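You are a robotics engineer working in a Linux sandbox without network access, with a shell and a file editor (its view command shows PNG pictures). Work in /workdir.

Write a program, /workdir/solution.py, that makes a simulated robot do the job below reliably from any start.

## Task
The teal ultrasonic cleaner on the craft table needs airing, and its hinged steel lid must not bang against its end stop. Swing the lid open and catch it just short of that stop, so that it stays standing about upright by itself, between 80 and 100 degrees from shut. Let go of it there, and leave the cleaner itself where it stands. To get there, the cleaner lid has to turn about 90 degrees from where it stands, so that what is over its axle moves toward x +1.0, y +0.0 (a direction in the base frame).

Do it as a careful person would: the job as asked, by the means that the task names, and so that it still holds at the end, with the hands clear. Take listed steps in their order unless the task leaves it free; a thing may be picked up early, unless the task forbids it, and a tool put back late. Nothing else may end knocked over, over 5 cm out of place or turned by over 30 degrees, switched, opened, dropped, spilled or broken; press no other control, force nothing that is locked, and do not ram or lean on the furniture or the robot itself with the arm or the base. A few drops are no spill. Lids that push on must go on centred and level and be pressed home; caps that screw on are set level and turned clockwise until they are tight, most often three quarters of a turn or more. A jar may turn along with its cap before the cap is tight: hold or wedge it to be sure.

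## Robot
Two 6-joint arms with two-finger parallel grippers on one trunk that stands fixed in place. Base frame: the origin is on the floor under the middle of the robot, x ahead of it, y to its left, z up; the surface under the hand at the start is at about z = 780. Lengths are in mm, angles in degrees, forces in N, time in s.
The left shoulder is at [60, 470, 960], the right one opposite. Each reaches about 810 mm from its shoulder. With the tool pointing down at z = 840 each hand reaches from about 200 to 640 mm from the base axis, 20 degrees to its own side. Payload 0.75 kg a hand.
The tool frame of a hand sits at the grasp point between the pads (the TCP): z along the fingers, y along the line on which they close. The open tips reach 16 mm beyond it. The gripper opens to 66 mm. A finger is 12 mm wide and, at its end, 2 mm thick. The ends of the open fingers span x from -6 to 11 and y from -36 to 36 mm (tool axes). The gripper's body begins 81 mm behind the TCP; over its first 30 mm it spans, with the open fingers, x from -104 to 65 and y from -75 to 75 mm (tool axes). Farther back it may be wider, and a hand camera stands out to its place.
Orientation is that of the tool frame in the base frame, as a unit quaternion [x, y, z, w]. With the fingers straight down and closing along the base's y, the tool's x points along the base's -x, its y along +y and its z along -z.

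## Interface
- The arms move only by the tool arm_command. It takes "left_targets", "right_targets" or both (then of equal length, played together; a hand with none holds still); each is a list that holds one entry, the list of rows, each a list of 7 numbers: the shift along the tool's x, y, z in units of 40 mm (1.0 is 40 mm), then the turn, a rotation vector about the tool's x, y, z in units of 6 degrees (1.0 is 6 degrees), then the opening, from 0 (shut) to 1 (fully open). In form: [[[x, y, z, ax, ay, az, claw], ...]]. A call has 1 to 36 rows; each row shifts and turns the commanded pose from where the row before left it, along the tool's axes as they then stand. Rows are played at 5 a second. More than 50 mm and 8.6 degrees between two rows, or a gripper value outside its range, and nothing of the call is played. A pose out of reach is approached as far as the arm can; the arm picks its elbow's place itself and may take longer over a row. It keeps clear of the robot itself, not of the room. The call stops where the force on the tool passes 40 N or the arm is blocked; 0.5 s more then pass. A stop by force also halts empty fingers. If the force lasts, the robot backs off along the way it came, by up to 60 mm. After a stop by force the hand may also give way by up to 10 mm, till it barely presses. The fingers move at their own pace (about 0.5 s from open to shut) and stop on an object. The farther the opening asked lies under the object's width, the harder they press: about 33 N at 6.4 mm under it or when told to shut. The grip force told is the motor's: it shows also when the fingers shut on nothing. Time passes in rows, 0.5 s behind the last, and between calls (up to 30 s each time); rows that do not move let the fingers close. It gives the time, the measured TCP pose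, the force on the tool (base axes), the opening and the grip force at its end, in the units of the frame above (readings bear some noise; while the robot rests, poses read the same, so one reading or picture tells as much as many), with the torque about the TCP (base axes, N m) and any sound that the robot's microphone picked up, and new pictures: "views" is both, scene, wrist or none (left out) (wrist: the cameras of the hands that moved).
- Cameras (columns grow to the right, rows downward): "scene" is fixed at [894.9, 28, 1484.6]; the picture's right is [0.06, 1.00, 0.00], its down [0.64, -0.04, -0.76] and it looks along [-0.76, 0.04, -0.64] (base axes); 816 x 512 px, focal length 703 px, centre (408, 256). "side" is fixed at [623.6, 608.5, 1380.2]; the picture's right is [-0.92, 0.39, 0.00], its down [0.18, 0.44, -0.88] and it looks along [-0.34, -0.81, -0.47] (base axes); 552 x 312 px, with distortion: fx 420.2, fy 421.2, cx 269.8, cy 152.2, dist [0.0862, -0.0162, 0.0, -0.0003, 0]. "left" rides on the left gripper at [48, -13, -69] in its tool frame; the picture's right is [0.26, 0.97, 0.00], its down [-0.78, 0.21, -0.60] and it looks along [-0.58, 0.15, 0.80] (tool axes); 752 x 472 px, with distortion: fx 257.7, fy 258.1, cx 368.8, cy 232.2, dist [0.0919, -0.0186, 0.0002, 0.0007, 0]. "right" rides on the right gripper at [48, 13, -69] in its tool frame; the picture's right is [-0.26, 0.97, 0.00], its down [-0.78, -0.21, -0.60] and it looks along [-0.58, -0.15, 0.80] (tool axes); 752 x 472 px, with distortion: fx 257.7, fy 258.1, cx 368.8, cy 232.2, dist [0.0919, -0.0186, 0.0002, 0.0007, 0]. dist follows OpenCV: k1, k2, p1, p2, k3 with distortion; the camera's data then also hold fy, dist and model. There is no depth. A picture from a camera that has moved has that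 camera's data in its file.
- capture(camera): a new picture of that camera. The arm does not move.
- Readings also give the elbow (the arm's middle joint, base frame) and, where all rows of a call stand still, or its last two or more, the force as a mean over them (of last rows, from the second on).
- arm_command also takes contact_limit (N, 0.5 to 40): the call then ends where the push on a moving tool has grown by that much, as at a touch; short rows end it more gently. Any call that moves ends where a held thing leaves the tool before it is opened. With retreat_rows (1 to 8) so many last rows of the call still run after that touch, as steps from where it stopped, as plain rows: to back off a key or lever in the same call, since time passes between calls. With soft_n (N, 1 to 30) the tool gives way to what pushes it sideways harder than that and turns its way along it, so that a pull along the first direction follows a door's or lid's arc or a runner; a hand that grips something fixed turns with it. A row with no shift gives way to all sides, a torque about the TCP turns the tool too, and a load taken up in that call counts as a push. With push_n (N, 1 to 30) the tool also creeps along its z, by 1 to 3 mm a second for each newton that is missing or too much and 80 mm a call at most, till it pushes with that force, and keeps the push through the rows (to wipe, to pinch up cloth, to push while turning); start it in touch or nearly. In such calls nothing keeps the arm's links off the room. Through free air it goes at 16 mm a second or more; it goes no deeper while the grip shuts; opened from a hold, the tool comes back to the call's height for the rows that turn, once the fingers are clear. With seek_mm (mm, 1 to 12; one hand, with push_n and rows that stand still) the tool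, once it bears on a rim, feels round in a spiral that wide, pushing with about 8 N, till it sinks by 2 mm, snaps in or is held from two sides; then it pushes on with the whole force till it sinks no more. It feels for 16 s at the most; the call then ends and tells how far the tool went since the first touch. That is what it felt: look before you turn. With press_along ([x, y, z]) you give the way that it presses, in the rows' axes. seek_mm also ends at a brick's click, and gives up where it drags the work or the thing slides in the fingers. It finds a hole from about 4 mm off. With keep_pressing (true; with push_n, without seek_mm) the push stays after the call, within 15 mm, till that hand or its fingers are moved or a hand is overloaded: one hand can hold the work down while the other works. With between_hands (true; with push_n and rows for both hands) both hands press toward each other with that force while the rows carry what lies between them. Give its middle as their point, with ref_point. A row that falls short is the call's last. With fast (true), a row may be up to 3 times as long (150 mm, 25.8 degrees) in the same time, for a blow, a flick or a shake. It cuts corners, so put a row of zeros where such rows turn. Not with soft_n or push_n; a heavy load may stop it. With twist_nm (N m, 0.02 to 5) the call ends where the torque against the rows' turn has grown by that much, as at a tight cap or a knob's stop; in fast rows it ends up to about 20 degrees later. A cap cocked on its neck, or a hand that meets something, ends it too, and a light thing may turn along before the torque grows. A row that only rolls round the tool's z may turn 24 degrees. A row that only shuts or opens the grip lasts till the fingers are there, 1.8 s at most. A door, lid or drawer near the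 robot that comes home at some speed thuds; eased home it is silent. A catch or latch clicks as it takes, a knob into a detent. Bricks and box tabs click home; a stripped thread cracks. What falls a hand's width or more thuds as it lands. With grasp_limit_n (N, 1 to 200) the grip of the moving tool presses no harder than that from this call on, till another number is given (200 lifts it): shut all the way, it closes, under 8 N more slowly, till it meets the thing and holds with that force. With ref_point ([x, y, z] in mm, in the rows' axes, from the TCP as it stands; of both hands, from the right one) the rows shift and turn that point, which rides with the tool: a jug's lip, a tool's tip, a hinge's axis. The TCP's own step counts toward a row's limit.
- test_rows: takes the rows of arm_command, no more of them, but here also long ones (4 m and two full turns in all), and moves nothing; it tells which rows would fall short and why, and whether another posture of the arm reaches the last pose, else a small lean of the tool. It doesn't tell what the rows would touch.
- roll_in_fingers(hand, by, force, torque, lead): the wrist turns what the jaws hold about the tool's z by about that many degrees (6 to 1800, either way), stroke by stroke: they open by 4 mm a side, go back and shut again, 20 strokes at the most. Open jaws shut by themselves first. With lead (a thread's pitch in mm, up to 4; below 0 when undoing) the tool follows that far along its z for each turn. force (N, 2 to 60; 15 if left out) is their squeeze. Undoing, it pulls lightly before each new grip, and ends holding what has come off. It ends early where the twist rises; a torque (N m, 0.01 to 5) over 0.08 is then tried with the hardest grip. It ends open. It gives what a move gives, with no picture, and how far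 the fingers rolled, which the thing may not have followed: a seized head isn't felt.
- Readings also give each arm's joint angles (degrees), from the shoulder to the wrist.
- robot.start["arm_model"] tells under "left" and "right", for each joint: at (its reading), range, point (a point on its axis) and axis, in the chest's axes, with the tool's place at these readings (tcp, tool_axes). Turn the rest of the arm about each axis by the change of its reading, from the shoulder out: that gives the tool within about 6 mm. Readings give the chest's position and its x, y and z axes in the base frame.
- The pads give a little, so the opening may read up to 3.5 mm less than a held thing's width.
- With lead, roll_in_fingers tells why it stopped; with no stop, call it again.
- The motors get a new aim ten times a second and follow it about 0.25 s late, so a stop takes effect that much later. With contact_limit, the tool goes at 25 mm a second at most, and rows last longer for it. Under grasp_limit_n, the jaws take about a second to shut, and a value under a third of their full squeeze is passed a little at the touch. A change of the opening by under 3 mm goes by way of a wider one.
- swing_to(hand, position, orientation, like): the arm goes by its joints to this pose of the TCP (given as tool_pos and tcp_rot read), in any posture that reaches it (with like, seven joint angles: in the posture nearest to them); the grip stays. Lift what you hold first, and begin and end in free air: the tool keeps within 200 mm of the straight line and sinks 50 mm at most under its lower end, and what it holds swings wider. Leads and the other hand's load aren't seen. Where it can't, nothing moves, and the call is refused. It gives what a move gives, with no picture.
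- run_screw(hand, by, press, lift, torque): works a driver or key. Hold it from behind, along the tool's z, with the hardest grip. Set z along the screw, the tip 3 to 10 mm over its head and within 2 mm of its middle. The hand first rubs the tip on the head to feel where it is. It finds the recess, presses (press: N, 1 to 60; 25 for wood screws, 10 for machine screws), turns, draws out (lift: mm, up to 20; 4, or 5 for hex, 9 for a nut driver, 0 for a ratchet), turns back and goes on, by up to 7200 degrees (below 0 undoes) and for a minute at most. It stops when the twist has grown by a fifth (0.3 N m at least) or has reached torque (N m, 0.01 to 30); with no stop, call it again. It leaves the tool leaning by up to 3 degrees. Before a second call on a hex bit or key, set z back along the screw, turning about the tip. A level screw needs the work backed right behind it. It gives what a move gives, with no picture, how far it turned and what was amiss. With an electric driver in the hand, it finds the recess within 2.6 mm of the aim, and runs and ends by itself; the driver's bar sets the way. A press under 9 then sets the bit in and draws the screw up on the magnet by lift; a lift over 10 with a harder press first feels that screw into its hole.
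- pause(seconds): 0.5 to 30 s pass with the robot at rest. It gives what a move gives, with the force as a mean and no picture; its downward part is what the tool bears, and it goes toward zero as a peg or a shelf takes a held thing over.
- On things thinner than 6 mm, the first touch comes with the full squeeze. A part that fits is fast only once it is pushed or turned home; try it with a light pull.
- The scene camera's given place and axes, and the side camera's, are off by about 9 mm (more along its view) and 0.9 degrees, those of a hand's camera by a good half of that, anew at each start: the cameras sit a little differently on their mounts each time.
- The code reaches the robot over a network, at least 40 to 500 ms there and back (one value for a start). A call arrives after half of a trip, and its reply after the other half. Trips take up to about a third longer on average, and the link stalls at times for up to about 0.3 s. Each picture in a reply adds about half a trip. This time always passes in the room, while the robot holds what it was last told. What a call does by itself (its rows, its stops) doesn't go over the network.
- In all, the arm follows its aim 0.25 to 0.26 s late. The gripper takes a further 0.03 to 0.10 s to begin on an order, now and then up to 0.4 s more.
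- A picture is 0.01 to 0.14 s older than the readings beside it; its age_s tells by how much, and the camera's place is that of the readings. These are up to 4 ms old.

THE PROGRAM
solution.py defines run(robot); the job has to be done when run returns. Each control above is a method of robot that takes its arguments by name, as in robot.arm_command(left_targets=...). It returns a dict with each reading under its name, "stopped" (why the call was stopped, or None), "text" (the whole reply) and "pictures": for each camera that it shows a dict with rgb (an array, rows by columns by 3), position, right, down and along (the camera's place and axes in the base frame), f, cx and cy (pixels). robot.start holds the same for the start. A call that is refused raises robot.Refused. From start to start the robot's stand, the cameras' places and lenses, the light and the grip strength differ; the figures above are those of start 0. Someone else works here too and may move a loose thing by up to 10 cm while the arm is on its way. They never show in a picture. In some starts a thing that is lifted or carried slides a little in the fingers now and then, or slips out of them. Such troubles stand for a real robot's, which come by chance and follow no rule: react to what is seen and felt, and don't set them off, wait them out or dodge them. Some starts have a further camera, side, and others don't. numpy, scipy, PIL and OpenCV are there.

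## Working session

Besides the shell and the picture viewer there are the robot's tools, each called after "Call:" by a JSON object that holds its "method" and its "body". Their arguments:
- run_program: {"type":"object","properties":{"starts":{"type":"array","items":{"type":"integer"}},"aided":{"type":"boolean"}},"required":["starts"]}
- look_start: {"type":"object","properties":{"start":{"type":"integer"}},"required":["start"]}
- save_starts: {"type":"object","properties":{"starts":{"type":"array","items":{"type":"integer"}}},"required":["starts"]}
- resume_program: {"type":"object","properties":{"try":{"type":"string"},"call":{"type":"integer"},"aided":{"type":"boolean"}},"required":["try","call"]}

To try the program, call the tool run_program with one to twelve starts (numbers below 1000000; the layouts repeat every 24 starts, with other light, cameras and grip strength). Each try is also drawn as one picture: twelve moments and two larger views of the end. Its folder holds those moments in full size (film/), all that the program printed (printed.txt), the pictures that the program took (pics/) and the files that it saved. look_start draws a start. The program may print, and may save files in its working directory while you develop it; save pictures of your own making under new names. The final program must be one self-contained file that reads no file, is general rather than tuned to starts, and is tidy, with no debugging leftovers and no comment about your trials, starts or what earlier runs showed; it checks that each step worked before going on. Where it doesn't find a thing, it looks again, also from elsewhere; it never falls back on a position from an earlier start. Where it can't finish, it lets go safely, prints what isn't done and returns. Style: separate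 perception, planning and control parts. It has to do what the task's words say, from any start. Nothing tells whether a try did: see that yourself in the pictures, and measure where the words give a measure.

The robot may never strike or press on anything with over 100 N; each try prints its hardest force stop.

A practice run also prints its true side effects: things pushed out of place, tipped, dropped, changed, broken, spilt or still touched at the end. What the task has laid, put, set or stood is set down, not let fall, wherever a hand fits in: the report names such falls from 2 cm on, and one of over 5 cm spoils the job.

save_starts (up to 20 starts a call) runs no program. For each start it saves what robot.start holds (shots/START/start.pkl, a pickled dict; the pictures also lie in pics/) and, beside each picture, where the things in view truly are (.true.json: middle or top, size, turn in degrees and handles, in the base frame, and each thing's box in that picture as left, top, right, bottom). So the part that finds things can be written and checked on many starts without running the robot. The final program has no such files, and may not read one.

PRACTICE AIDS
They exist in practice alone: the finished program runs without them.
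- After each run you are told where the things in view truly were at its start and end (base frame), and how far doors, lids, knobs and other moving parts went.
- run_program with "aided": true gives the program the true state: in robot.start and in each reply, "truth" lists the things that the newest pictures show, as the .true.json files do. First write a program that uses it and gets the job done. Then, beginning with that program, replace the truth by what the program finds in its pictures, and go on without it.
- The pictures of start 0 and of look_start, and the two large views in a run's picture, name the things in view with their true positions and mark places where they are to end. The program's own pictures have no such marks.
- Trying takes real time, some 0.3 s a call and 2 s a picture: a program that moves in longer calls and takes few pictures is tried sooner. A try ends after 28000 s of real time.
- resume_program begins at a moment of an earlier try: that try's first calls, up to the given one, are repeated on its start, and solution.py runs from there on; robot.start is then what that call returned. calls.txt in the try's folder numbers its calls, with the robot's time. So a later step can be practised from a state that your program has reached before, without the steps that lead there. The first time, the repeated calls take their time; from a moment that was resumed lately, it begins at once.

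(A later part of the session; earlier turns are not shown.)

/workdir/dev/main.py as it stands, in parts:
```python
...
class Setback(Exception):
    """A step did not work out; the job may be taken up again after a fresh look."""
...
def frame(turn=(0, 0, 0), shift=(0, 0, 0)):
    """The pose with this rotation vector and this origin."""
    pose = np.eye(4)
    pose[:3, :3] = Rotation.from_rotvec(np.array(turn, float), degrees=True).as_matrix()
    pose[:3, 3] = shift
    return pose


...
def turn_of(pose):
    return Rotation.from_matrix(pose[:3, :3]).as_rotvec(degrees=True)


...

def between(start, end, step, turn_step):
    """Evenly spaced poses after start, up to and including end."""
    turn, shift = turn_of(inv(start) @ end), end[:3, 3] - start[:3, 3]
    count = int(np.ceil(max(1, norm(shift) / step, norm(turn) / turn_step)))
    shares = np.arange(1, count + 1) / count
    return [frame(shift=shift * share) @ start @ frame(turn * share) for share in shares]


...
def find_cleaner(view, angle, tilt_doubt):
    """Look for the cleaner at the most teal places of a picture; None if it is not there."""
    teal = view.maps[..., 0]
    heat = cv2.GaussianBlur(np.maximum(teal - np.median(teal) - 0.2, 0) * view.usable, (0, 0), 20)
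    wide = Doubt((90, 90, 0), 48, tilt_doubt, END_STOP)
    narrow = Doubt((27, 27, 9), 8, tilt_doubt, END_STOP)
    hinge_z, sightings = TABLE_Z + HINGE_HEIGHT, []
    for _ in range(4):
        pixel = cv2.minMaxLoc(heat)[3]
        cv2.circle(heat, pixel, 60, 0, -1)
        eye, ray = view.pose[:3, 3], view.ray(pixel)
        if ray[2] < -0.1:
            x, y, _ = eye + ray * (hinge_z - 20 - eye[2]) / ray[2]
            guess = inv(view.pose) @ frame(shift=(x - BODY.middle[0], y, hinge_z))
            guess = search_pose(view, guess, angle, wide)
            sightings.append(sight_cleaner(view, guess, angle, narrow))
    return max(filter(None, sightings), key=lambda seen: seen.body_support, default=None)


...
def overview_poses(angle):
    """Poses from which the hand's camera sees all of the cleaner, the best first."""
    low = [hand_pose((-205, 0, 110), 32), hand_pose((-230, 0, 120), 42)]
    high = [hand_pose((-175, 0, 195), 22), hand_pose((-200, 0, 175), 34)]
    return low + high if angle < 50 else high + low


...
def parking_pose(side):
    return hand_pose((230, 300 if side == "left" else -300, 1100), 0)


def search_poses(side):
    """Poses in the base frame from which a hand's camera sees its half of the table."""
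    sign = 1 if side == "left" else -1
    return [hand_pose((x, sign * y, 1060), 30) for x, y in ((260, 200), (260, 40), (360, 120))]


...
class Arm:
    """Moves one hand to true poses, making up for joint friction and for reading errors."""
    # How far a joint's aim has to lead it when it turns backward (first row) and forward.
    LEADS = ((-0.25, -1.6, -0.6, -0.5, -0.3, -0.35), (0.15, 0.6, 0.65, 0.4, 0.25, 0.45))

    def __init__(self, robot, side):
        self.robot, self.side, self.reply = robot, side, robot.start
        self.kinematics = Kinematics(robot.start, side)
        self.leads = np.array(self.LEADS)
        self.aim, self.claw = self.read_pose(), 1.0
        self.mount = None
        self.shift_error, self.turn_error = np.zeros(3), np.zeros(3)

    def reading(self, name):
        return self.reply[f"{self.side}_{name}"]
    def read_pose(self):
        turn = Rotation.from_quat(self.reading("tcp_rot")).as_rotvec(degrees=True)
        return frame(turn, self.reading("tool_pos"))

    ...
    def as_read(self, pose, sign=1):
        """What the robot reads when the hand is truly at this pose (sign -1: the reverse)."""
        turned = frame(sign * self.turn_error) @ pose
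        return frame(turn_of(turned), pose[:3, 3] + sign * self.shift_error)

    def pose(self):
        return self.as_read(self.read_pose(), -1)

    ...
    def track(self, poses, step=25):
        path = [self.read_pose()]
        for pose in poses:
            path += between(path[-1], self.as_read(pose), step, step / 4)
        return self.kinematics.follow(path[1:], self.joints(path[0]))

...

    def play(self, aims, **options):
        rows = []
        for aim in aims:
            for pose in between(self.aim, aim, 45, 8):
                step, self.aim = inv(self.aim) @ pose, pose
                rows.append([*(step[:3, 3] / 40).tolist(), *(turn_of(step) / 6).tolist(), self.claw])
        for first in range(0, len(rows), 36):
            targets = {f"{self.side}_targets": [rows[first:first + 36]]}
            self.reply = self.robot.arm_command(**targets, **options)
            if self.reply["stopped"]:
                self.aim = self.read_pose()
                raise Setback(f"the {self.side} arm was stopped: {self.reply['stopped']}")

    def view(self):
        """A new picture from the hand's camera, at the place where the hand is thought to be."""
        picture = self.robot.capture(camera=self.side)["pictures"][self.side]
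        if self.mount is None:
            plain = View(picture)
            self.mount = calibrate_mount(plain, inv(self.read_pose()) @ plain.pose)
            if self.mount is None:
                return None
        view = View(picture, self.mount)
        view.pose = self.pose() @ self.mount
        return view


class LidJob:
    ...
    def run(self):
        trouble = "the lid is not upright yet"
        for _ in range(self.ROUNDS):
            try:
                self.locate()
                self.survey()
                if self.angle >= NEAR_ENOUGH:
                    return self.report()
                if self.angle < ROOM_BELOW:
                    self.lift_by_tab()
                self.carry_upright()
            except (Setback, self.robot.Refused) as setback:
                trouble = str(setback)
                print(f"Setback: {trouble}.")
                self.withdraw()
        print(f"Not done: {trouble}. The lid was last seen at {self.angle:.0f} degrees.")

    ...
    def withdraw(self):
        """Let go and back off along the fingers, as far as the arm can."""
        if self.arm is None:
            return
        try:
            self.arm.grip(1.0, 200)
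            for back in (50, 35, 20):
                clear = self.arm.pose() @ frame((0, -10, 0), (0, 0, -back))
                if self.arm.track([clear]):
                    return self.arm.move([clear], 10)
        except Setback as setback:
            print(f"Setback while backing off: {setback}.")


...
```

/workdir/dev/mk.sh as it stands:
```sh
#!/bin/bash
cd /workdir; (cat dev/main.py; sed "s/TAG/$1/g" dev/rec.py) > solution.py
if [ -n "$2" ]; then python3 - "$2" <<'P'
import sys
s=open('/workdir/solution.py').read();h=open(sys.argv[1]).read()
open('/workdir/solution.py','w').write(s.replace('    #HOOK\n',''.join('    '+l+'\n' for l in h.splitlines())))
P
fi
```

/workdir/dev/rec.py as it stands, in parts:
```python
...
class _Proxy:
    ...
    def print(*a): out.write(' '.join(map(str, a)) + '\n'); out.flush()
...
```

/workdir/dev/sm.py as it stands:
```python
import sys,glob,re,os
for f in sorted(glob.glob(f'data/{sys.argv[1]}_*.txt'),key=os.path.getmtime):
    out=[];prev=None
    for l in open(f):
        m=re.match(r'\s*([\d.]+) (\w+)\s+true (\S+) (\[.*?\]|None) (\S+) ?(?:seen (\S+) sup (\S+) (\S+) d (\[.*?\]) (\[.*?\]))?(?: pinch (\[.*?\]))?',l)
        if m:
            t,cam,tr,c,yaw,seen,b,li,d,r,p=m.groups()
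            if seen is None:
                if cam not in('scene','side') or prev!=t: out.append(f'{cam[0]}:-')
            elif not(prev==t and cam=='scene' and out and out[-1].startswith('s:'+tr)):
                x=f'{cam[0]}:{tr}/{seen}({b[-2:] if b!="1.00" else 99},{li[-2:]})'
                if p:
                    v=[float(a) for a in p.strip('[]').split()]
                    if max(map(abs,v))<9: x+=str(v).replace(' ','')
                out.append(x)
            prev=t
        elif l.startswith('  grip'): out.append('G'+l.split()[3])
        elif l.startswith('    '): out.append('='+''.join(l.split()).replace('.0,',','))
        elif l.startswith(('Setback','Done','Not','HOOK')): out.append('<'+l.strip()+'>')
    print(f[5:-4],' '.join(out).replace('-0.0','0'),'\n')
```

Call:
{"method": "run_program", "body": {"starts": [16,17,18,19], "aided": true}}

```text
start 16: the program ran to its end; ended at 66 s after 39 calls; force stops 0; side effects: none; picture: runs/012_start16/film.png
truly, at the start (base frame, mm): cleaner lid middle [469.0, 0.0, 879.0], turned to -0.0 degrees (shut 0.0, open 105.0); cleaner start key middle [401.0, -50.0, 875.0], slid to -0.0 (shut 0.0, open 2.0); ultrasonic cleaner middle [456.0, 0.0, 827.0], turned -90.0 degrees; blue bead jar lid middle [300.0, -410.0, 837.0], turned -90.0 degrees; blue bead jar middle [300.0, -410.0, 810.0], turned -90.0 degrees; brass bead bangle middle [525.0, -230.0, 783.0], turned -90.0 degrees; ultrasonic cleaner cord middle [567.0, -55.0, 800.0]; bead dish middle [450.0, -370.0, 796.0], turned -90.0 degrees; bead box lid middle [621.0, 173.0, 805.0], turned to -0.0 degrees (shut 0.0, open 170.0); red bead box middle [621.0, 170.0, 792.0], turned -91.0 degrees
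truly, at the end (base frame, mm): cleaner lid middle [524.0, 2.0, 935.0], turned to 89.3 degrees (shut 0.0, open 105.0); cleaner start key middle [401.0, -50.0, 875.0], slid to -0.0 (shut 0.0, open 2.0); ultrasonic cleaner middle [455.0, 1.0, 827.0], turned -89.0 degrees; ultrasonic cleaner cord middle [566.0, -54.0, 800.0]; ultrasonic cleaner plug middle [650.0, -30.0, 801.0], turned -89.0 degrees; brass bead bangle middle [525.0, -230.0, 783.0], turned -90.0 degrees; bead box lid middle [621.0, 173.0, 805.0], turned to -0.0 degrees (shut 0.0, open 170.0); red bead box middle [621.0, 170.0, 792.0], turned -91.0 degrees
truly, parts that move: cleaner lid turns from 0 (shut) to 105 (open) degrees: -0 at the start, -0 to 89.3 on the way, 89.3 at the end; cleaner start key slides from 0 (shut) to 2 (open) mm: -0 at the start, -0 to -0 on the way, -0 at the end; bead box lid turns from 0 (shut) to 170 (open) degrees: -0 at the start, -0 to -0 on the way, -0 at the end; bead scale tare button slides from 0 (shut) to 2 (open) mm: -0 at the start, -0 to -0 on the way, -0 at the end

start 17: the program ran to its end; ended at 67 s after 46 calls; force stops 0; side effects: none; picture: runs/012_start17/film.png
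truly, at the start (base frame, mm): cleaner lid middle [469.0, -50.0, 879.0], turned to -0.0 degrees (shut 0.0, open 105.0); cleaner start key middle [401.0, -100.0, 875.0], slid to -0.0 (shut 0.0, open 2.0); ultrasonic cleaner middle [456.0, -50.0, 827.0], turned -90.0 degrees; blue bead jar lid middle [300.0, -460.0, 837.0], turned -90.0 degrees; brass bead bangle middle [525.0, -280.0, 783.0], turned -90.0 degrees; blue bead jar middle [300.0, -460.0, 810.0], turned -90.0 degrees; ultrasonic cleaner cord middle [567.0, -105.0, 800.0]; bead dish middle [450.0, -420.0, 796.0], turned -90.0 degrees; bead scale tare button middle [604.0, -325.0, 799.0], slid to -0.0 (shut 0.0, open 2.0); bead box lid middle [621.0, 123.0, 805.0], turned to -0.0 degrees (shut 0.0, open 170.0)
truly, at the end (base frame, mm): cleaner lid middle [526.0, -49.0, 935.0], turned to 90.4 degrees (shut 0.0, open 105.0); cleaner start key middle [401.0, -100.0, 875.0], slid to -0.0 (shut 0.0, open 2.0); ultrasonic cleaner middle [455.0, -50.0, 827.0], turned -90.0 degrees; ultrasonic cleaner cord middle [567.0, -104.0, 800.0]; ultrasonic cleaner plug middle [650.0, -80.0, 801.0], turned -89.0 degrees; brass bead bangle middle [525.0, -280.0, 783.0], turned -90.0 degrees; bead box lid middle [621.0, 123.0, 805.0], turned to -0.0 degrees (shut 0.0, open 170.0); red bead box middle [621.0, 120.0, 792.0], turned -91.0 degrees
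truly, parts that move: cleaner lid turns from 0 (shut) to 105 (open) degrees: -0 at the start, -0 to 90.4 on the way, 90.4 at the end; cleaner start key slides from 0 (shut) to 2 (open) mm: -0 at the start, -0 to -0 on the way, -0 at the end; bead scale tare button slides from 0 (shut) to 2 (open) mm: -0 at the start, -0 to -0 on the way, -0 at the end; bead box lid turns from 0 (shut) to 170 (open) degrees: -0 at the start, -0 to -0 on the way, -0 at the end

start 18: the program ran to its end; ended at 62 s after 37 calls; force stops 0; side effects: none; picture: runs/012_start18/film.png
truly, at the start (base frame, mm): cleaner lid middle [469.0, 0.0, 879.0], turned to -0.0 degrees (shut 0.0, open 105.0); cleaner start key middle [401.0, -50.0, 875.0], slid to -0.0 (shut 0.0, open 2.0); ultrasonic cleaner middle [456.0, 0.0, 827.0], turned -90.0 degrees; blue bead jar lid middle [300.0, -410.0, 837.0], turned -90.0 degrees; blue bead jar middle [300.0, -410.0, 810.0], turned -90.0 degrees; brass bead bangle middle [525.0, -230.0, 783.0], turned -90.0 degrees; bead dish middle [450.0, -370.0, 796.0], turned -90.0 degrees; ultrasonic cleaner cord middle [567.0, -55.0, 800.0]; bead scale tare button middle [604.0, -275.0, 799.0], slid to -0.0 (shut 0.0, open 2.0); red bead jar lid middle [320.0, -530.0, 837.0], turned -90.0 degrees
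truly, at the end (base frame, mm): cleaner lid middle [528.0, 0.0, 935.0], turned to 92.2 degrees (shut 0.0, open 105.0); cleaner start key middle [401.0, -50.0, 875.0], slid to -0.0 (shut 0.0, open 2.0); ultrasonic cleaner middle [456.0, 0.0, 827.0], turned -90.0 degrees; ultrasonic cleaner cord middle [567.0, -55.0, 800.0]; ultrasonic cleaner plug middle [650.0, -30.0, 801.0], turned -89.0 degrees; brass bead bangle middle [525.0, -230.0, 783.0], turned -90.0 degrees; bead box lid middle [621.0, 173.0, 805.0], turned to -0.0 degrees (shut 0.0, open 170.0); red bead box middle [621.0, 170.0, 792.0], turned -91.0 degrees
truly, parts that move: cleaner lid turns from 0 (shut) to 105 (open) degrees: -0 at the start, -0 to 92.2 on the way, 92.2 at the end; cleaner start key slides from 0 (shut) to 2 (open) mm: -0 at the start, -0 to -0 on the way, -0 at the end; bead scale tare button slides from 0 (shut) to 2 (open) mm: -0 at the start, -0 to -0 on the way, -0 at the end; bead box lid turns from 0 (shut) to 170 (open) degrees: -0 at the start, -0 to -0 on the way, -0 at the end

start 19: the program ran to its end; ended at 92 s after 40 calls; force stops 0; side effects: none; picture: runs/012_start19/film.png
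truly, at the start (base frame, mm): cleaner lid middle [469.0, -50.0, 879.0], turned to -0.0 degrees (shut 0.0, open 105.0); cleaner start key middle [401.0, -100.0, 875.0], slid to -0.0 (shut 0.0, open 2.0); ultrasonic cleaner middle [456.0, -50.0, 827.0], turned -90.0 degrees; blue bead jar lid middle [300.0, -460.0, 837.0], turned -90.0 degrees; blue bead jar middle [300.0, -460.0, 810.0], turned -90.0 degrees; brass bead bangle middle [525.0, -280.0, 783.0], turned -90.0 degrees; ultrasonic cleaner cord middle [567.0, -105.0, 800.0]; bead dish middle [450.0, -420.0, 796.0], turned -90.0 degrees
truly, at the end (base frame, mm): cleaner lid middle [527.0, -50.0, 935.0], turned to 91.6 degrees (shut 0.0, open 105.0); cleaner start key middle [401.0, -100.0, 875.0], slid to -0.0 (shut 0.0, open 2.0); ultrasonic cleaner middle [456.0, -50.0, 827.0], turned -90.0 degrees; ultrasonic cleaner cord middle [567.0, -105.0, 800.0]; ultrasonic cleaner plug middle [650.0, -80.0, 801.0], turned -89.0 degrees; brass bead bangle middle [525.0, -280.0, 783.0], turned -90.0 degrees; bead box lid middle [621.0, 123.0, 805.0], turned to -0.0 degrees (shut 0.0, open 170.0); red bead box middle [621.0, 120.0, 792.0], turned -91.0 degrees
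truly, parts that move: cleaner lid turns from 0 (shut) to 105 (open) degrees: -0 at the start, -0 to 91.6 on the way, 91.6 at the end; cleaner start key slides from 0 (shut) to 2 (open) mm: -0 at the start, -0 to -0 on the way, -0 at the end; bead box lid turns from 0 (shut) to 170 (open) degrees: -0 at the start, -0 to -0 on the way, -0 at the end; bead scale tare button slides from 0 (shut) to 2 (open) mm: -0 at the start, -0 to -0 on the way, -0 at the end
```

```bash
cd /workdir && python3 dev/sm.py f
```

```text
f_6782 <HOOK start 18> s:0/0.1(98,63) s:0/0.2(98,63) r:0/0.0(99,66) r:0/0.2(91,63) r:0/0.2(88,77) r:0/0.2(73,75)[1.9,0.0,0.9] G32.0 =0.0[456,0,827.0]-90.0 G65.8 =34.2[456,0,827.0]-90.0 r:- <Setback: the cleaner does not look as expected.> G65.8 =34.2[456,0,827.0]-90.0 s:34.2/34.4(97,74) s:34.2/35.3(98,77) r:34.2/34.2(98,83) r:34.2/34.5(89,76) s:80.0/79.0(92,85) s:92.2/91.5(95,70) s:92.2/91.6(99,70) r:92.2/91.8(84,77) <Done: the lid stands by itself at 91.8 degrees.> 

f_8949 <HOOK start 16> s:0/0.0(99,86) s:0/0.3(99,84) r:0/0.0(96,60) r:- <Setback: the cleaner does not look as expected.> G65.7 =0[456,0,827.0]-90.0 s:0/0.0(99,76) s:0/0.3(99,84) r:0/0.0(95,65) r:0/0.1(95,65) r:0/0.1(88,70) r:0/0.0(67,66)[0.6,2.2,1.7] r:0/0.1(69,74)[0.4,0.3,-2.3] G31.8 =0.3[455,0,827.0]-90.0 G65.9 =34.1[455,1,827.0]-89.0 r:34.1/34.1(85,79) s:77.8/79.4(82,75) s:89.3/90.4(92,67) s:89.3/90.5(96,68) r:89.3/89.2(87,80) <Done: the lid stands by itself at 89.2 degrees.> 

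f_7203 <HOOK start 17> s:0/0.0(99,67) s:- r:- s:- r:- s:- r:- s:- r:- <Setback: the hand's camera does not show the cleaner.> G66.3 =0[456,-50,827.0]-90.0 s:0/0.0(99,67) s:0/0.0(99,67) r:0/0.0(93,71) r:0/0.2(98,76) r:0/0.2(83,78) r:0/0.1(74,67)[2.1,0.7,1.1] G31.5 =0[456,-50,827.0]-90.0 G65.8 =29.8[455,-50,827.0]-90.0 r:29.8/29.8(90,74) s:78.5/78.9(95,85) s:90.4/90.5(94,85) s:90.4/91.2(99,77) r:90.4/90.0(88,78) <Done: the lid stands by itself at 90.0 degrees.> 

f_7335 <HOOK start 19> s:- s:- l:0/0.0(99,74) l:0/0.0(99,74) l:0/0.1(99,74) l:0/0.0(99,74) r:0/0.0(97,71) r:0/0.1(97,72) r:0/0.1(92,75) r:0/0.2(76,66)[0.0,-0.1,0.3] G32.1 =0[456,-50,827.0]-90.0 G65.8 =33.7[456,-50,827.0]-90.0 r:33.7/33.9(94,74) s:- s:- l:91.6/87.5(95,47) l:91.6/87.5(95,47) l:91.6/87.5(95,47) l:91.6/87.5(95,47) r:91.6/91.8(85,82) <Done: the lid stands by itself at 91.8 degrees.> 
```

```bash
cd /workdir && python3 - <<'P'
s=open('dev/main.py').read()
def rep(a,b,n=1):
    global s
    assert s.count(a)==n,(a,s.count(a))
    s=s.replace(a,b)
rep('''    return max(filter(None, sightings), key=lambda seen: seen.body_support, default=None)
''','''    clear = [seen for seen in sightings if seen and seen.body_support > 0.75]
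    return max(clear, key=lambda seen: seen.body_support, default=None)
''')
rep('''            self.reply = self.robot.arm_command(**targets, **options)
            if self.reply["stopped"]:
                self.aim = self.read_pose()
                raise Setback(f"the {self.side} arm was stopped: {self.reply['stopped']}")
''','''            try:
                self.reply = self.robot.arm_command(**targets, **options)
                trouble = self.reply["stopped"]
            except self.robot.Refused as refusal:
                trouble = str(refusal)
            if trouble:
                self.aim = self.read_pose()
                raise Setback(f"the {self.side} arm did not finish its move ({trouble})")
''')
rep("except (Setback, self.robot.Refused) as setback:","except Setback as setback:")
open('dev/main.py','w').write(s)
h=open('dev/hook1.py').read().splitlines()[0]
open('dev/hook2.py','w').write(h+'''
play = Arm.play; n = [0]
def p(s, aims, **o):
    if len(aims) > 3 or not o:
        n[0] += 1
        if n[0] in {20: (3,), 21: (2, 9), 22: (6,)}.get(N, ()): o['contact_limit'] = 0.5; print('HOOK limit', n[0])
    try: play(s, aims, **o)
    finally: print('HOOK', (s.read_pose()[:3, 3] - s.aim[:3, 3]).round().astype(int).tolist())
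Arm.play = p
''')
P
cat > dev/reach2.py <<'P'
import sys,pickle,json;sys.path.insert(0,'dev')
from main import *
X={'left':[],'right':[]}
for s in range(40):
    st=pickle.load(open(f'shots/{s}/start.pkl','rb'));piv=json.load(open(f'shots/{s}/pics/000_scene.true.json'))['things'][0]['pivot']
    class R: start=st
    for side in X:
        a=Arm(R,side);X[side].append(a.read_pose()[:3,3]);C=frame(shift=piv)
        if a.track([parking_pose(side)]) is None or a.track([parking_pose(side)]+search_poses(side)) is None: print(s,side,'park/search')
        if (piv[1]>=0 if side=='left' else piv[1]<=0) and a.track([C@overview_poses(0)[0]]) is None: print(s,side,'overview')
for k,v in X.items(): print(k,np.min(v,0),np.max(v,0))
P
python3 dev/reach2.py; dev/mk.sh g dev/hook2.py && python3 -c "import solution"
```

```text
left [ 260.4   68.3 1085.8] [ 346.5  235.2 1130. ]
right [ 260.2 -232.3 1085.7] [ 347.6  -65.5 1128.8]
```

Call:
{"method": "run_program", "body": {"starts": [20,21,22], "aided": true}}

```text
start 20: the program ran to its end; ended at 63 s after 36 calls; force stops 0; side effects: none; picture: runs/013_start20/film.png
truly, at the start (base frame, mm): cleaner lid middle [469.0, 0.0, 879.0], turned to -0.0 degrees (shut 0.0, open 105.0); cleaner start key middle [401.0, -50.0, 875.0], slid to -0.0 (shut 0.0, open 2.0); ultrasonic cleaner middle [456.0, 0.0, 827.0], turned -90.0 degrees; blue bead jar lid middle [300.0, -410.0, 837.0], turned -90.0 degrees; ultrasonic cleaner cord middle [567.0, -55.0, 800.0]; brass bead bangle middle [525.0, -230.0, 783.0], turned -90.0 degrees; blue bead jar middle [300.0, -410.0, 810.0], turned -90.0 degrees; bead dish middle [450.0, -370.0, 796.0], turned -90.0 degrees
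truly, at the end (base frame, mm): cleaner lid middle [526.0, 0.0, 935.0], turned to 90.3 degrees (shut 0.0, open 105.0); cleaner start key middle [401.0, -50.0, 875.0], slid to -0.0 (shut 0.0, open 2.0); ultrasonic cleaner middle [456.0, 0.0, 827.0], turned -90.0 degrees; ultrasonic cleaner cord middle [567.0, -55.0, 800.0]; ultrasonic cleaner plug middle [650.0, -30.0, 801.0], turned -89.0 degrees; brass bead bangle middle [525.0, -230.0, 783.0], turned -90.0 degrees; bead box lid middle [621.0, 173.0, 805.0], turned to -0.0 degrees (shut 0.0, open 170.0); red bead box middle [621.0, 170.0, 792.0], turned -91.0 degrees
truly, parts that move: cleaner lid turns from 0 (shut) to 105 (open) degrees: -0 at the start, -0 to 90.3 on the way, 90.3 at the end; cleaner start key slides from 0 (shut) to 2 (open) mm: -0 at the start, -0 to -0 on the way, -0 at the end; bead box lid turns from 0 (shut) to 170 (open) degrees: -0 at the start, -0 to -0 on the way, -0 at the end; bead scale tare button slides from 0 (shut) to 2 (open) mm: -0 at the start, -0 to -0 on the way, -0 at the end

start 21: the program ran to its end; ended at 92 s after 52 calls; force stops 0; side effects: none; picture: runs/013_start21/film.png
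truly, at the start (base frame, mm): cleaner lid middle [469.0, -50.0, 879.0], turned to -0.0 degrees (shut 0.0, open 105.0); cleaner start key middle [401.0, -100.0, 875.0], slid to -0.0 (shut 0.0, open 2.0); ultrasonic cleaner middle [456.0, -50.0, 827.0], turned -90.0 degrees; blue bead jar lid middle [300.0, -460.0, 837.0], turned -90.0 degrees; blue bead jar middle [300.0, -460.0, 810.0], turned -90.0 degrees; brass bead bangle middle [525.0, -280.0, 783.0], turned -90.0 degrees; bead dish middle [450.0, -420.0, 796.0], turned -90.0 degrees; ultrasonic cleaner cord middle [567.0, -105.0, 800.0]; bead scale tare button middle [604.0, -325.0, 799.0], slid to -0.0 (shut 0.0, open 2.0); bead box lid middle [621.0, 123.0, 805.0], turned to -0.0 degrees (shut 0.0, open 170.0)
truly, at the end (base frame, mm): cleaner lid middle [526.0, -50.0, 935.0], turned to 90.0 degrees (shut 0.0, open 105.0); cleaner start key middle [401.0, -100.0, 875.0], slid to -0.0 (shut 0.0, open 2.0); ultrasonic cleaner middle [456.0, -50.0, 827.0], turned -90.0 degrees; ultrasonic cleaner cord middle [567.0, -105.0, 800.0]; ultrasonic cleaner plug middle [650.0, -80.0, 801.0], turned -89.0 degrees; brass bead bangle middle [525.0, -280.0, 783.0], turned -90.0 degrees; bead box lid middle [621.0, 123.0, 805.0], turned to -0.0 degrees (shut 0.0, open 170.0); red bead box middle [621.0, 120.0, 792.0], turned -91.0 degrees
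truly, parts that move: cleaner lid turns from 0 (shut) to 105 (open) degrees: -0 at the start, -0 to 90 on the way, 90 at the end; cleaner start key slides from 0 (shut) to 2 (open) mm: -0 at the start, -0 to -0 on the way, -0 at the end; bead scale tare button slides from 0 (shut) to 2 (open) mm: -0 at the start, -0 to -0 on the way, -0 at the end; bead box lid turns from 0 (shut) to 170 (open) degrees: -0 at the start, -0 to -0 on the way, -0 at the end

start 22: the program ran to its end; ended at 83 s after 48 calls; force stops 0; side effects: none; picture: runs/013_start22/film.png
truly, at the start (base frame, mm): cleaner lid middle [469.0, -50.0, 879.0], turned to -0.0 degrees (shut 0.0, open 105.0); cleaner start key middle [401.0, -100.0, 875.0], slid to -0.0 (shut 0.0, open 2.0); ultrasonic cleaner middle [456.0, -50.0, 827.0], turned -90.0 degrees; blue bead jar lid middle [300.0, -460.0, 837.0], turned -90.0 degrees; brass bead bangle middle [525.0, -280.0, 783.0], turned -90.0 degrees; ultrasonic cleaner cord middle [567.0, -105.0, 800.0]; blue bead jar middle [300.0, -460.0, 810.0], turned -90.0 degrees; bead dish middle [450.0, -420.0, 796.0], turned -90.0 degrees; bead scale tare button middle [604.0, -325.0, 799.0], slid to -0.0 (shut 0.0, open 2.0); ultrasonic cleaner plug middle [650.0, -80.0, 801.0], turned -89.0 degrees; bead box lid middle [621.0, 123.0, 805.0], turned to -0.0 degrees (shut 0.0, open 170.0)
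truly, at the end (base frame, mm): cleaner lid middle [525.0, -49.0, 935.0], turned to 90.4 degrees (shut 0.0, open 105.0); cleaner start key middle [401.0, -100.0, 875.0], slid to -0.0 (shut 0.0, open 2.0); ultrasonic cleaner middle [455.0, -50.0, 827.0], turned -90.0 degrees; ultrasonic cleaner cord middle [567.0, -104.0, 800.0]; ultrasonic cleaner plug middle [650.0, -80.0, 801.0], turned -89.0 degrees; brass bead bangle middle [525.0, -280.0, 783.0], turned -90.0 degrees; bead box lid middle [621.0, 123.0, 805.0], turned to -0.0 degrees (shut 0.0, open 170.0); red bead box middle [621.0, 120.0, 792.0], turned -91.0 degrees
truly, parts that move: cleaner lid turns from 0 (shut) to 105 (open) degrees: -0 at the start, -0 to 90.4 on the way, 90.4 at the end; cleaner start key slides from 0 (shut) to 2 (open) mm: -0 at the start, -0 to -0 on the way, -0 at the end; bead scale tare button slides from 0 (shut) to 2 (open) mm: -0 at the start, -0 to -0 on the way, -0 at the end; bead box lid turns from 0 (shut) to 170 (open) degrees: -0 at the start, -0 to -0 on the way, -0 at the end
```

```bash
cd /workdir && python3 dev/sm.py g | sed 's/<HOOK \(\[[^>]*\)>/\1/g; s/, /,/g'
```

```text
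g_8934 <HOOK start 20> s:0/0.0(99,80) [1,-1,-2] [-1,0,7] s:0/0.2(99,78) r:0/0.0(84,65) <HOOK limit 3> [0,0,0] <Setback: the right arm did not finish its move (stopped in row 1 (right hand): the force on the tool changed by as much as was asked; the commanded pose now lies on the row's line,as far along as the tool got).> [0,0,0] G66.0 =0[456,0,827.0]-90.0 [1,3,-6] s:0/0.0(99,78) [-2,0,6] s:0/0.0(99,81) r:0/0.0(84,65) [-3,1,10] r:0/0.1(96,73) [-3,0,7] r:0/0.1(85,76) [-4,0,4] r:0/0.3(76,75)[-1.6,0.6,-1.9] [-3,0,4] G32.0 =0.0[456,0,827.0]-90.0 [-4,1,6] [-3,0,7] G65.8 =35.1[456,0,827.0]-90.0 [0,1,-15] [0,4,10] r:34.9/35.2(87,78) [-3,0,6] [-4,1,3] s:78.8/80.5(75,80) [-4,1,3] [1,2,-14] s:90.3/90.7(94,77) [2,2,-16] s:90.3/90.6(99,76) r:90.3/90.0(86,83) <Done: the lid stands by itself at 90.0 degrees.> 

g_8955 <HOOK start 22> s:0/0.0(99,83) [1,-3,0] [-2,-4,3] s:0/0.1(99,89) r:0/0.0(96,68) [-2,2,7] r:0/0.1(98,70) [-2,-2,2] r:0/0.2(89,75) [-3,-1,2] r:0/0.3(75,72)[-0.7,1.6,1.2] [-1,-2,2] G31.6 =0.0[456,-50,827.0]-90.0 <HOOK limit 6> [0,0,0] <Setback: the right arm did not finish its move (stopped in row 1 (right hand): the force on the tool changed by as much as was asked; the commanded pose now lies on the row's line,as far along as the tool got).> [0,0,0] G65.4 =0.3[456,-50,827.0]-90.0 [2,2,-12] s:0.3/0.4(99,76) [-1,2,-2] [0,1,-14] s:0.3/0.4(99,85) r:0.3/0.3(85,67) [-2,2,9] r:0.3/0.4(99,70) [-2,0,5] r:0.3/0.4(94,76) [-2,1,4] r:0.3/0.5(77,78)[0.8,3.1,1.5] [0,4,-8] r:0.3/0.6(78,72)[0.2,0.4,0.1] [0,4,-8] G31.7 =0.7[455,-50,828.0]-90.0 [-4,5,4] [-4,5,4] G65.8 =33.3[455,-50,827.0]-90.0 [2,2,-13] [3,3,9] r:33.3/33.4(90,80) [-1,0,4] [-2,2,4] s:78.8/79.1(94,84) [-3,2,4] [3,3,-15] s:90.4/90.1(99,88) [0,0,-3] [-1,0,4] s:90.4/90.3(99,88) r:90.4/90.1(87,73) <Done: the lid stands by itself at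 90.1 degrees.> 

g_8487 <HOOK start 21> s:0/0.0(99,86) [2,-3,-1] <HOOK limit 2> [0,0,0] <Setback: the right arm did not finish its move (stopped in row 1 (right hand): the force on the tool changed by as much as was asked; the commanded pose now lies on the row's line,as far along as the tool got).> [0,0,0] G66.0 =0[456,-50,827.0]-90.0 [3,2,-9] s:0/0.0(99,84) [0,-1,-1] [0,-4,3] s:0/0.3(99,80) r:0/0.0(97,65) [2,-1,7] r:0/0.1(80,61) [1,1,8] r:0/0.1(89,70) [0,-2,4] r:0/0.1(80,68)[1.2,1.0,1.9] [2,-2,4] G31.5 =0[456,-50,827.0]-90.0 <HOOK limit 9> [0,0,0] <Setback: the right arm did not finish its move (stopped in row 1 (right hand): the force on the tool changed by as much as was asked; the commanded pose now lies on the row's line,as far along as the tool got).> [-1,0,-1] G66.0 =0[456,-50,827.0]-90.0 [2,2,-12] s:0/0.0(99,79) [3,-4,-3] [0,1,-13] s:0/0.0(99,79) r:0/0.0(98,64) [0,4,10] r:0/0.1(77,56) [0,4,10] r:0/0.1(92,73) [-2,1,5] r:0/0.1(77,66)[-2.0,1.5,-0.9] [1,0,5] G31.9 =0[456,-50,827.0]-90.0 [-3,3,3] [-2,2,4] G66.0 =30.3[456,-50,827.0]-90.0 [1,2,-14] [1,3,10] r:29.4/29.7(90,80) [-2,2,5] [-2,3,4] s:77.6/78.7(75,76) [-2,2,3] [1,3,-15] s:90.0/90.8(90,70) [0,-1,4] [0,1,5] s:90.0/90.7(99,74) r:90.0/89.7(87,79) <Done: the lid stands by itself at 89.7 degrees.> 
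```

```bash
cd /workdir && python3 - <<'P'
s=open('dev/main.py').read()
def span(a,b,new):
    global s
    i=s.index(a);j=s.index(b,i);s=s[:i]+new+s[j:]
span('    def play(self, aims','    def view(self):','''    def play(self, aims, **options):
        path = fill_in([self.aim] + aims, 45, 8)
        for first in range(0, len(path) - 1, self.ROWS):
            self.send(path[first:first + self.ROWS + 1], options)

    def send(self, path, options):
        """One call to the robot; the path begins at the present aim."""
        steps = [inv(start) @ end for start, end in zip(path, path[1:])]
        rows = [[*(step[:3, 3] / 40).tolist(), *(turn_of(step) / 6).tolist(), self.claw]
                for step in steps]
        try:
            self.reply = self.robot.arm_command(**{f"{self.side}_targets": [rows]}, **options)
        except self.robot.Refused as refusal:
            raise Setback(f"a move was refused ({refusal})") from refusal
        if self.reply["stopped"]:
            # The aim stays on the path, where the tool got to, unless the robot backed off it.
            here = self.read_pose()
            nearest = min(fill_in(path, 2, 1), key=lambda pose: distance(pose, here))
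            self.aim = nearest if distance(nearest, here) < 20 else here
            raise Setback(f"the {self.side} arm was stopped ({self.reply['stopped']})")
        self.aim = path[-1]

''')
span('def between(','\n\n# =====','''def distance(pose, other):
    return norm(pose[:3, 3] - other[:3, 3])


def fill_in(poses, step, turn_step):
    """These poses, with so many between them that no step is longer than given."""
    path = poses[:1]
    for start, end in zip(poses, poses[1:]):
        turn, shift = turn_of(inv(start) @ end), end[:3, 3] - start[:3, 3]
        count = int(np.ceil(max(1, norm(shift) / step, norm(turn) / turn_step)))
        path += [frame(shift=shift * share) @ start @ frame(turn * share)
                 for share in np.arange(1, count + 1) / count]
    return path
''')
span('        path = [self.read_pose()]\n','        return self.kinematics.follow','''        """The joint angles on the way through the poses, or None if they are out of reach."""
        path = fill_in([self.read_pose()] + [self.as_read(pose) for pose in poses], step, step / 4)
''')
s=s.replace('''0.25, 0.45))

''','''0.25, 0.45))
    ROWS = 36

''')
open('dev/main.py','w').write(s)
P
grep -n "between(" dev/main.py; awk 'length>100' dev/main.py; sed -n '335,540p' dev/main.py
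```

```text
    state = fit_outline(view, lambda _: fingers, place, state, (3, 3, 7, 0.3, 0.3, 0.3),
                        (6, 4, 3, 3))
    if edges_found(view, place(fingers, state)).mean() < 0.7:
        return None
    return mount @ inv(frame(state[3:], state[:3]))


@dataclass
class Sighting:
    """The cleaner's pose in a camera's frame, the lid's angle, and the share of edges found."""
    pose: np.ndarray
    angle: float
    body_support: float
    lid_support: float


@dataclass
class Doubt:
    """How far a guess of the cleaner's pose and of the lid's angle may be off."""
    shift: tuple
    yaw: float
    tilt: float
    angle: float


def visible_outline(view, pose, angle):
    outline = cleaner_outline(inv(pose)[:3, 3], angle)
    return outline[view.shows(view.project(apply(pose, outline.points)))]


def search_pose(view, guess, angle, doubt):
    """The best pose on a coarse grid round the guess."""
    outline = cleaner_outline(inv(guess)[:3, 3], angle)
    outline = outline[~outline.on_lid() | (doubt.angle == 0)].moved(guess)
    step = max(doubt.shift) / 9
    shifts = grid(*(np.arange(-(far // step), far // step + 1) * step for far in doubt.shift))
    yaws = np.arange(-(doubt.yaw // 8), doubt.yaw // 8 + 1) * 8
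    turns = [frame((0, 0, yaw), BODY.middle) @ frame(shift=-BODY.middle) for yaw in yaws]
    moves = np.repeat(turns, len(shifts), 0)
    moves[:, :3, 3] += np.tile(shifts, (len(yaws), 1))
    return best_move(view, outline, guess @ moves @ inv(guess), 4) @ guess


def lid_support(view, pose, angle):
    """The share of edges found at this angle; the lid and its tab count alike."""
    outline = visible_outline(view, pose, angle).moved(pose)
    if not outline.on_lid().any():
        return 0
    found = edges_found(view, outline)
    return np.mean([(found[outline.part == part].sum() + 1.5) / (np.sum(outline.part == part) + 6)
                    for part in ("lid", "tab")])


def refine(view, guess, angle, doubt, reaches, with_lid):
    """The pose and the lid's angle that fit the picture best, close to these."""
    def pose_at(state):
        return guess @ frame(state[3:6], state[:3])

    def outline_at(state):
        outline = visible_outline(view, pose_at(state), angle + state[6])
        lid = outline[outline.on_lid() & with_lid].moved(swing(-angle - state[6]))
        return Outline.join([outline[~outline.on_lid()], lid])

    def place(outline, state):
        lid = outline[outline.on_lid()].moved(swing(angle + state[6]))
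        return Outline.join([outline[~outline.on_lid()], lid]).moved(pose_at(state))

    spread = (15, 15, 15, doubt.tilt, doubt.tilt, 4, 2 if doubt.angle else 0.3)
    state = fit_outline(view, outline_at, place, np.zeros(7), spread, reaches)
    return pose_at(state), angle + state[6]


def likely_angles(view, pose, guess, doubt):
    """The guess, and the angles near it at which most of the lid's edges are found."""
    angles = np.arange(max(0, guess - doubt.angle), min(END_STOP, guess + doubt.angle))
    picked = [guess]
    for angle in sorted(angles, key=lambda angle: -lid_support(view, pose, angle)):
        if all(abs(angle - other) > 2 for other in picked):
            picked.append(angle)
    return picked[:4]


def sight_cleaner(view, guess, angle, doubt):
    """Measure the cleaner and its lid near a guess; None if the body is not there."""
    pose = search_pose(view, guess, angle, doubt)
    pose = refine(view, pose, angle, doubt, (14, 10, 6, 4), with_lid=doubt.angle == 0)[0]
    fits = [refine(view, pose, angle, doubt, (6, 4, 3), with_lid=True)
            for angle in likely_angles(view, pose, angle, doubt)]
    pose, angle = max(fits, key=lambda fit: lid_support(view, *fit))
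    outline = visible_outline(view, pose, angle).moved(pose)
    body = outline[~outline.on_lid()]
    if len(body.points) < 25 or (support := edges_found(view, body).mean()) < 0.5:
        return None
    return Sighting(pose, float(np.clip(angle, 0, END_STOP)), support,
                    lid_support(view, pose, angle))


def find_cleaner(view, angle, tilt_doubt):
    """Look for the cleaner at the most teal places of a picture; None if it is not there."""
    teal = view.maps[..., 0]
    heat = cv2.GaussianBlur(np.maximum(teal - np.median(teal) - 0.2, 0) * view.usable, (0, 0), 20)
    wide = Doubt((90, 90, 0), 48, tilt_doubt, END_STOP)
    narrow = Doubt((27, 27, 9), 8, tilt_doubt, END_STOP)
    hinge_z, sightings = TABLE_Z + HINGE_HEIGHT, []
    for _ in range(4):
        pixel = cv2.minMaxLoc(heat)[3]
        cv2.circle(heat, pixel, 60, 0, -1)
        eye, ray = view.pose[:3, 3], view.ray(pixel)
        if ray[2] < -0.1:
            x, y, _ = eye + ray * (hinge_z - 20 - eye[2]) / ray[2]
            guess = inv(view.pose) @ frame(shift=(x - BODY.middle[0], y, hinge_z))
            guess = search_pose(view, guess, angle, wide)
            sightings.append(sight_cleaner(view, guess, angle, narrow))
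    clear = [seen for seen in sightings if seen and seen.body_support > 0.75]
    return max(clear, key=lambda seen: seen.body_support, default=None)


# ======================================================================================
# Planning: the arm's reach, and the hand's poses in the cleaner's frame
# ======================================================================================

UPRIGHT, NEAR_ENOUGH, FARTHEST = 90, 84, 100
LIFTED, ROOM_BELOW = 36, 25          # the lid's angle after the lift; the least for fingers to fit
PINCH_POINT = np.array([3, 0, 10.5])  # between the pads, in the tool's frame
TAB_POINT = np.array([-101.5, 0, 15])  # where it holds the tab, in the lid's frame
PUSH_POINT = np.array([-80, 0, -2.3])  # where the fingertips bear on the lid from below
PUSH_TILT = 62
WRIST_PLACE = (-250, 0, 150)          # about where the wrist is while the hand works


class Kinematics:
    """One arm's joint angles and tool poses, as the robot reads them."""
    ELBOW, ELBOW_LEAST, MARGIN = 2, 28, 4

    def __init__(self, start, side):
        model = start["arm_model"][side]
        self.used = norm(model["axis"], axis=1) > 0.5
        self.at, self.range, self.points, axes = (
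            np.array(model[key], float)[self.used] for key in ("at", "range", "point", "axis"))
        self.axes = unit(axes)
        self.chest = frame_of_axes(start["chest axes"], start["chest position"])
        self.tool = frame_of_axes(model["tool_axes"], model["tcp"])

    def forward(self, joints):
        """The tool's pose and its Jacobian."""
        pose, axes, points = self.chest, [], []
        for axis, point, angle in zip(self.axes, self.points, joints - self.at):
            axes.append(pose[:3, :3] @ axis)
            points.append(apply(pose, point))
            pose = pose @ frame(axis * angle, point) @ frame(shift=-point)
        pose = pose @ self.tool
        return pose, np.hstack([np.radians(np.cross(axes, pose[:3, 3] - points)), axes]).T

    def inverse(self, goal, joints):
        """The joint angles near these that come closest to the goal, and whether they reach it."""
        for _ in range(30):
            pose, jacobian = self.forward(joints)
            miss = np.append(goal[:3, 3] - pose[:3, 3], turn_of(goal @ inv(pose)))
            if np.abs(miss).max() < 0.01:
                return joints, True
            step = np.linalg.solve(jacobian.T @ jacobian + 1e-4 * np.eye(6), jacobian.T @ miss)
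            joints = joints + step * min(1, 15 / np.abs(step).max())
        return joints, False

    def follow(self, poses, joints):
        """The joint angles along the poses, or None if one is not well within reach."""
        least_bend = min(self.ELBOW_LEAST, joints[self.ELBOW] - 3)
        track = []
        for pose in poses:
            joints, reached = self.inverse(pose, joints)
            room = np.minimum(joints - self.range[:, 0], self.range[:, 1] - joints).min()
            if not reached or room < self.MARGIN or joints[self.ELBOW] < least_bend:
                return None
            track.append(joints)
        return track


def hand_pose(place, tilt, tool_point=(0, 0, 0)):
    """The tool with tool_point at place, its fingers tilted forward from straight down."""
    return frame((0, 180 - tilt, 0), place) @ frame(shift=np.negative(tool_point))


def overview_poses(angle):
    """Poses from which the hand's camera sees all of the cleaner, the best first."""
    low = [hand_pose((-205, 0, 110), 32), hand_pose((-230, 0, 120), 42)]
    high = [hand_pose((-175, 0, 195), 22), hand_pose((-200, 0, 175), 34)]
    return low + high if angle < 50 else high + low


def pinch_pose(angle, tilt, tab_point=TAB_POINT):
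    """The hand on the tab; it turns half as far as the lid, the tab pivots for the rest."""
    return hand_pose(apply(swing(angle), tab_point), tilt - angle / 2, PINCH_POINT)


def approach_poses(angle, tilt):
    """The stations on the way to the tab, with the pinch as the last."""
    pinch = pinch_pose(angle, tilt)
    return [frame(shift=(0, 0, rise)) @ pinch @ frame(shift=(0, 0, -back))
            for back, rise in ((60, 12), (26, 3), (0, 0))]


def lift_poses(angle, tilt, tab_point=TAB_POINT):
    return [pinch_pose(a, tilt, tab_point) for a in np.linspace(angle, LIFTED, 16)[1:]]


def leave_tab_pose(pose):
```

```bash
cd /workdir && sed -n '650,860p' dev/main.py
```

```text
            raise Setback(f"the {self.side} arm was stopped ({self.reply['stopped']})")
        self.aim = path[-1]

    def view(self):
        """A new picture from the hand's camera, at the place where the hand is thought to be."""
        picture = self.robot.capture(camera=self.side)["pictures"][self.side]
        if self.mount is None:
            plain = View(picture)
            self.mount = calibrate_mount(plain, inv(self.read_pose()) @ plain.pose)
            if self.mount is None:
                return None
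        view = View(picture, self.mount)
        view.pose = self.pose() @ self.mount
        return view


class LidJob:
    """Looks, takes the step that the lid's angle calls for, and looks again."""
    ROUNDS = 8
    PINCH_FORCE, TAB_WIDTHS = 8, (27, 36)

    def __init__(self, robot):
        self.robot = robot
        self.arms = {side: Arm(robot, side) for side in ("left", "right")}
        self.arm = None
        self.cleaner, self.angle = None, 0.0
        self.fixed_camera, self.fixed_pose = None, None

    def run(self):
        trouble = "the lid is not upright yet"
        for _ in range(self.ROUNDS):
            try:
                self.locate()
                self.survey()
                if self.angle >= NEAR_ENOUGH:
                    return self.report()
                if self.angle < ROOM_BELOW:
                    self.lift_by_tab()
                self.carry_upright()
            except Setback as setback:
                trouble = str(setback)
                print(f"Setback: {trouble}.")
                self.withdraw()
        print(f"Not done: {trouble}. The lid was last seen at {self.angle:.0f} degrees.")

    def report(self):
        if self.angle <= FARTHEST:
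            print(f"Done: the lid stands by itself at {self.angle:.1f} degrees.")
        else:
            print(f"Not done: the lid stands at {self.angle:.1f} degrees, too far back.")

    # ---- finding and measuring

    def locate(self):
        """Find the cleaner on the table and give the job to the nearer arm."""
        for camera, view in self.search_views():
            seen = view and find_cleaner(view, self.angle, 4 if camera in self.arms else 1)
            if seen:
                break
        else:
            raise Setback("the cleaner is not to be seen")
        pose = view.pose @ seen.pose
        print(f"The {camera} camera shows the cleaner's hinge at {pose[:3, 3].round()}.")
        self.cleaner = frame((0, 0, heading(pose)), pose[:3, 3])
        self.fixed_camera, self.fixed_pose = None if camera in self.arms else camera, seen.pose
        wrist_y = apply(self.cleaner, WRIST_PLACE)[1]
        if self.arm is None or abs(wrist_y) > 30:
            near, far = ("left", "right") if wrist_y > 0 else ("right", "left")
            self.arm = self.arms[near]
            self.arms[far].move([parking_pose(far)])

    def search_views(self):
        """The fixed cameras, then the same with the hands aside, then the hands' cameras."""
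        fixed = [camera for camera in ("scene", "side") if camera in self.robot.start["pictures"]]
        for camera in fixed:
            yield camera, self.fixed_view(camera)
        for side, arm in self.arms.items():
            arm.is_at(arm.read_pose())
            arm.move([parking_pose(side)])
        for camera in fixed:
            yield camera, self.fixed_view(camera)
        for side, arm in self.arms.items():
            for pose in search_poses(side):
                arm.move([pose])
                yield side, arm.view()
            arm.move([parking_pose(side)])

    def fixed_view(self, camera):
        return View(self.robot.capture(camera=camera)["pictures"][camera])

    def measure(self, doubt):
        """Measure the lid and the hand against the cleaner; False if the picture is unclear."""
        view = self.arm.view()
        seen = view and sight_cleaner(view, inv(view.pose) @ self.cleaner, self.angle, doubt)
        if not seen or seen.lid_support < 0.4:
            return False
        hand = inv(self.arm.mount @ seen.pose)
        # A turn about the vertical beyond what the readings can be off is the cleaner's own.
        yaw = heading(self.arm.read_pose() @ inv(self.cleaner @ hand))
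        self.cleaner = self.cleaner @ frame((0, 0, yaw - np.clip(yaw, -7, 7)))
        self.arm.is_at(self.cleaner @ hand)
        self.angle = seen.angle
        return True

    def confirm(self, angle_doubt):
        if not self.measure(Doubt((18, 18, 12), 0, 1.5, angle_doubt)):
            raise Setback("the cleaner does not look as expected")

    def survey(self):
        """Measure from well clear of the lid, from other places too if need be."""
        for pose in overview_poses(self.angle):
            if self.can_reach([pose]):
                self.move([pose])
                known = self.measure_from_afar(angle_doubt=END_STOP)
                if self.measure(Doubt((54, 54, 36), 8, 4, 2 if known else END_STOP)):
                    return print(f"The lid is at {self.angle:.1f} degrees.")
        raise Setback("the hand's camera does not show the cleaner")

    def measure_from_afar(self, angle_doubt):
        """Measure the lid's angle with the fixed camera; False if the picture is unclear."""
        seen = self.fixed_camera and sight_cleaner(
            self.fixed_view(self.fixed_camera), self.fixed_pose, self.angle,
            Doubt((6, 6, 0), 0, 0.7, angle_doubt))
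        if not seen or seen.lid_support < 0.5:
            return False
        self.angle = seen.angle
        return True

    # ---- moving, in the cleaner's frame

    def hand(self):
        return inv(self.cleaner) @ self.arm.pose()

    def can_reach(self, poses):
        return self.arm.track([self.cleaner @ pose for pose in poses]) is not None

    def move(self, poses, step=25):
        self.arm.move([self.cleaner @ pose for pose in poses], step)

    def lift_by_tab(self):
        tilt = self.choose_tilt()
        self.reach_tab(tilt)
        self.arm.grip(0.0, self.PINCH_FORCE)
        self.check_hold("the fingers missed the tab")
        held = apply(swing(-self.angle) @ self.hand(), PINCH_POINT)
        self.move(lift_poses(self.angle, tilt, held))
        self.angle = LIFTED
        self.check_hold("the tab slipped out of the fingers")
        self.arm.grip(1.0, 200)
        self.move([leave_tab_pose(self.hand())], 10)

    def choose_tilt(self):
        """The steepest tilt of the hand at which the arm reaches the whole lift."""
        for tilt in (50, 58, 66, 74):
            path = approach_poses(self.angle, tilt) + lift_poses(self.angle, tilt)
            if self.can_reach(path + [leave_tab_pose(path[-1])]):
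                return tilt
        raise Setback("the tab is out of reach")

    def reach_tab(self, tilt):
        """Close in on the tab, correcting at each station, until it lies between the pads."""
        for station, step in ((0, 25), (1, 10), (2, 5), (2, 5), (2, 5), (2, 5)):
            self.move([approach_poses(self.angle, tilt)[station]], step)
            self.confirm(angle_doubt=0)
            miss = apply(swing(-self.angle) @ self.hand(), PINCH_POINT) - TAB_POINT
            if station == 2 and np.all(np.abs(miss) < (3, 1.8, 3)):
                return
        if norm(miss) > 5:
            raise Setback("the hand does not settle on the tab")

    def check_hold(self, complaint):
        if not self.TAB_WIDTHS[0] < self.arm.reading("grip_width") < self.TAB_WIDTHS[1]:
            raise Setback(complaint)

    def carry_upright(self):
        """Guide the lid up from below; pause short of upright to measure what is left."""
        self.move([before_gap_pose()])
        self.confirm(angle_doubt=20)
        if self.angle < ROOM_BELOW:
            raise Setback("the lid is too low for the fingers to get under it")
        below, pause = self.angle - 11, max(self.angle, UPRIGHT - 12)
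        self.move(push_poses(below, below)[-1:], 12)
        self.move(push_poses(below, pause))
        self.angle = pause + 1
        self.measure_from_afar(angle_doubt=12)
        self.move(push_poses(pause, min(pause + UPRIGHT - self.angle, FARTHEST - 4)), 1.5)
        self.angle = UPRIGHT
        self.move([frame(shift=(-50, 0, 0)) @ self.hand()], 10)

    def withdraw(self):
        """Let go and back off along the fingers, as far as the arm can."""
        if self.arm is None:
            return
        try:
            self.arm.grip(1.0, 200)
            for back in (50, 35, 20):
                clear = self.arm.pose() @ frame((0, -10, 0), (0, 0, -back))
                if self.arm.track([clear]):
                    return self.arm.move([clear], 10)
        except Setback as setback:
            print(f"Setback while backing off: {setback}.")


def run(robot):
    LidJob(robot).run()
```

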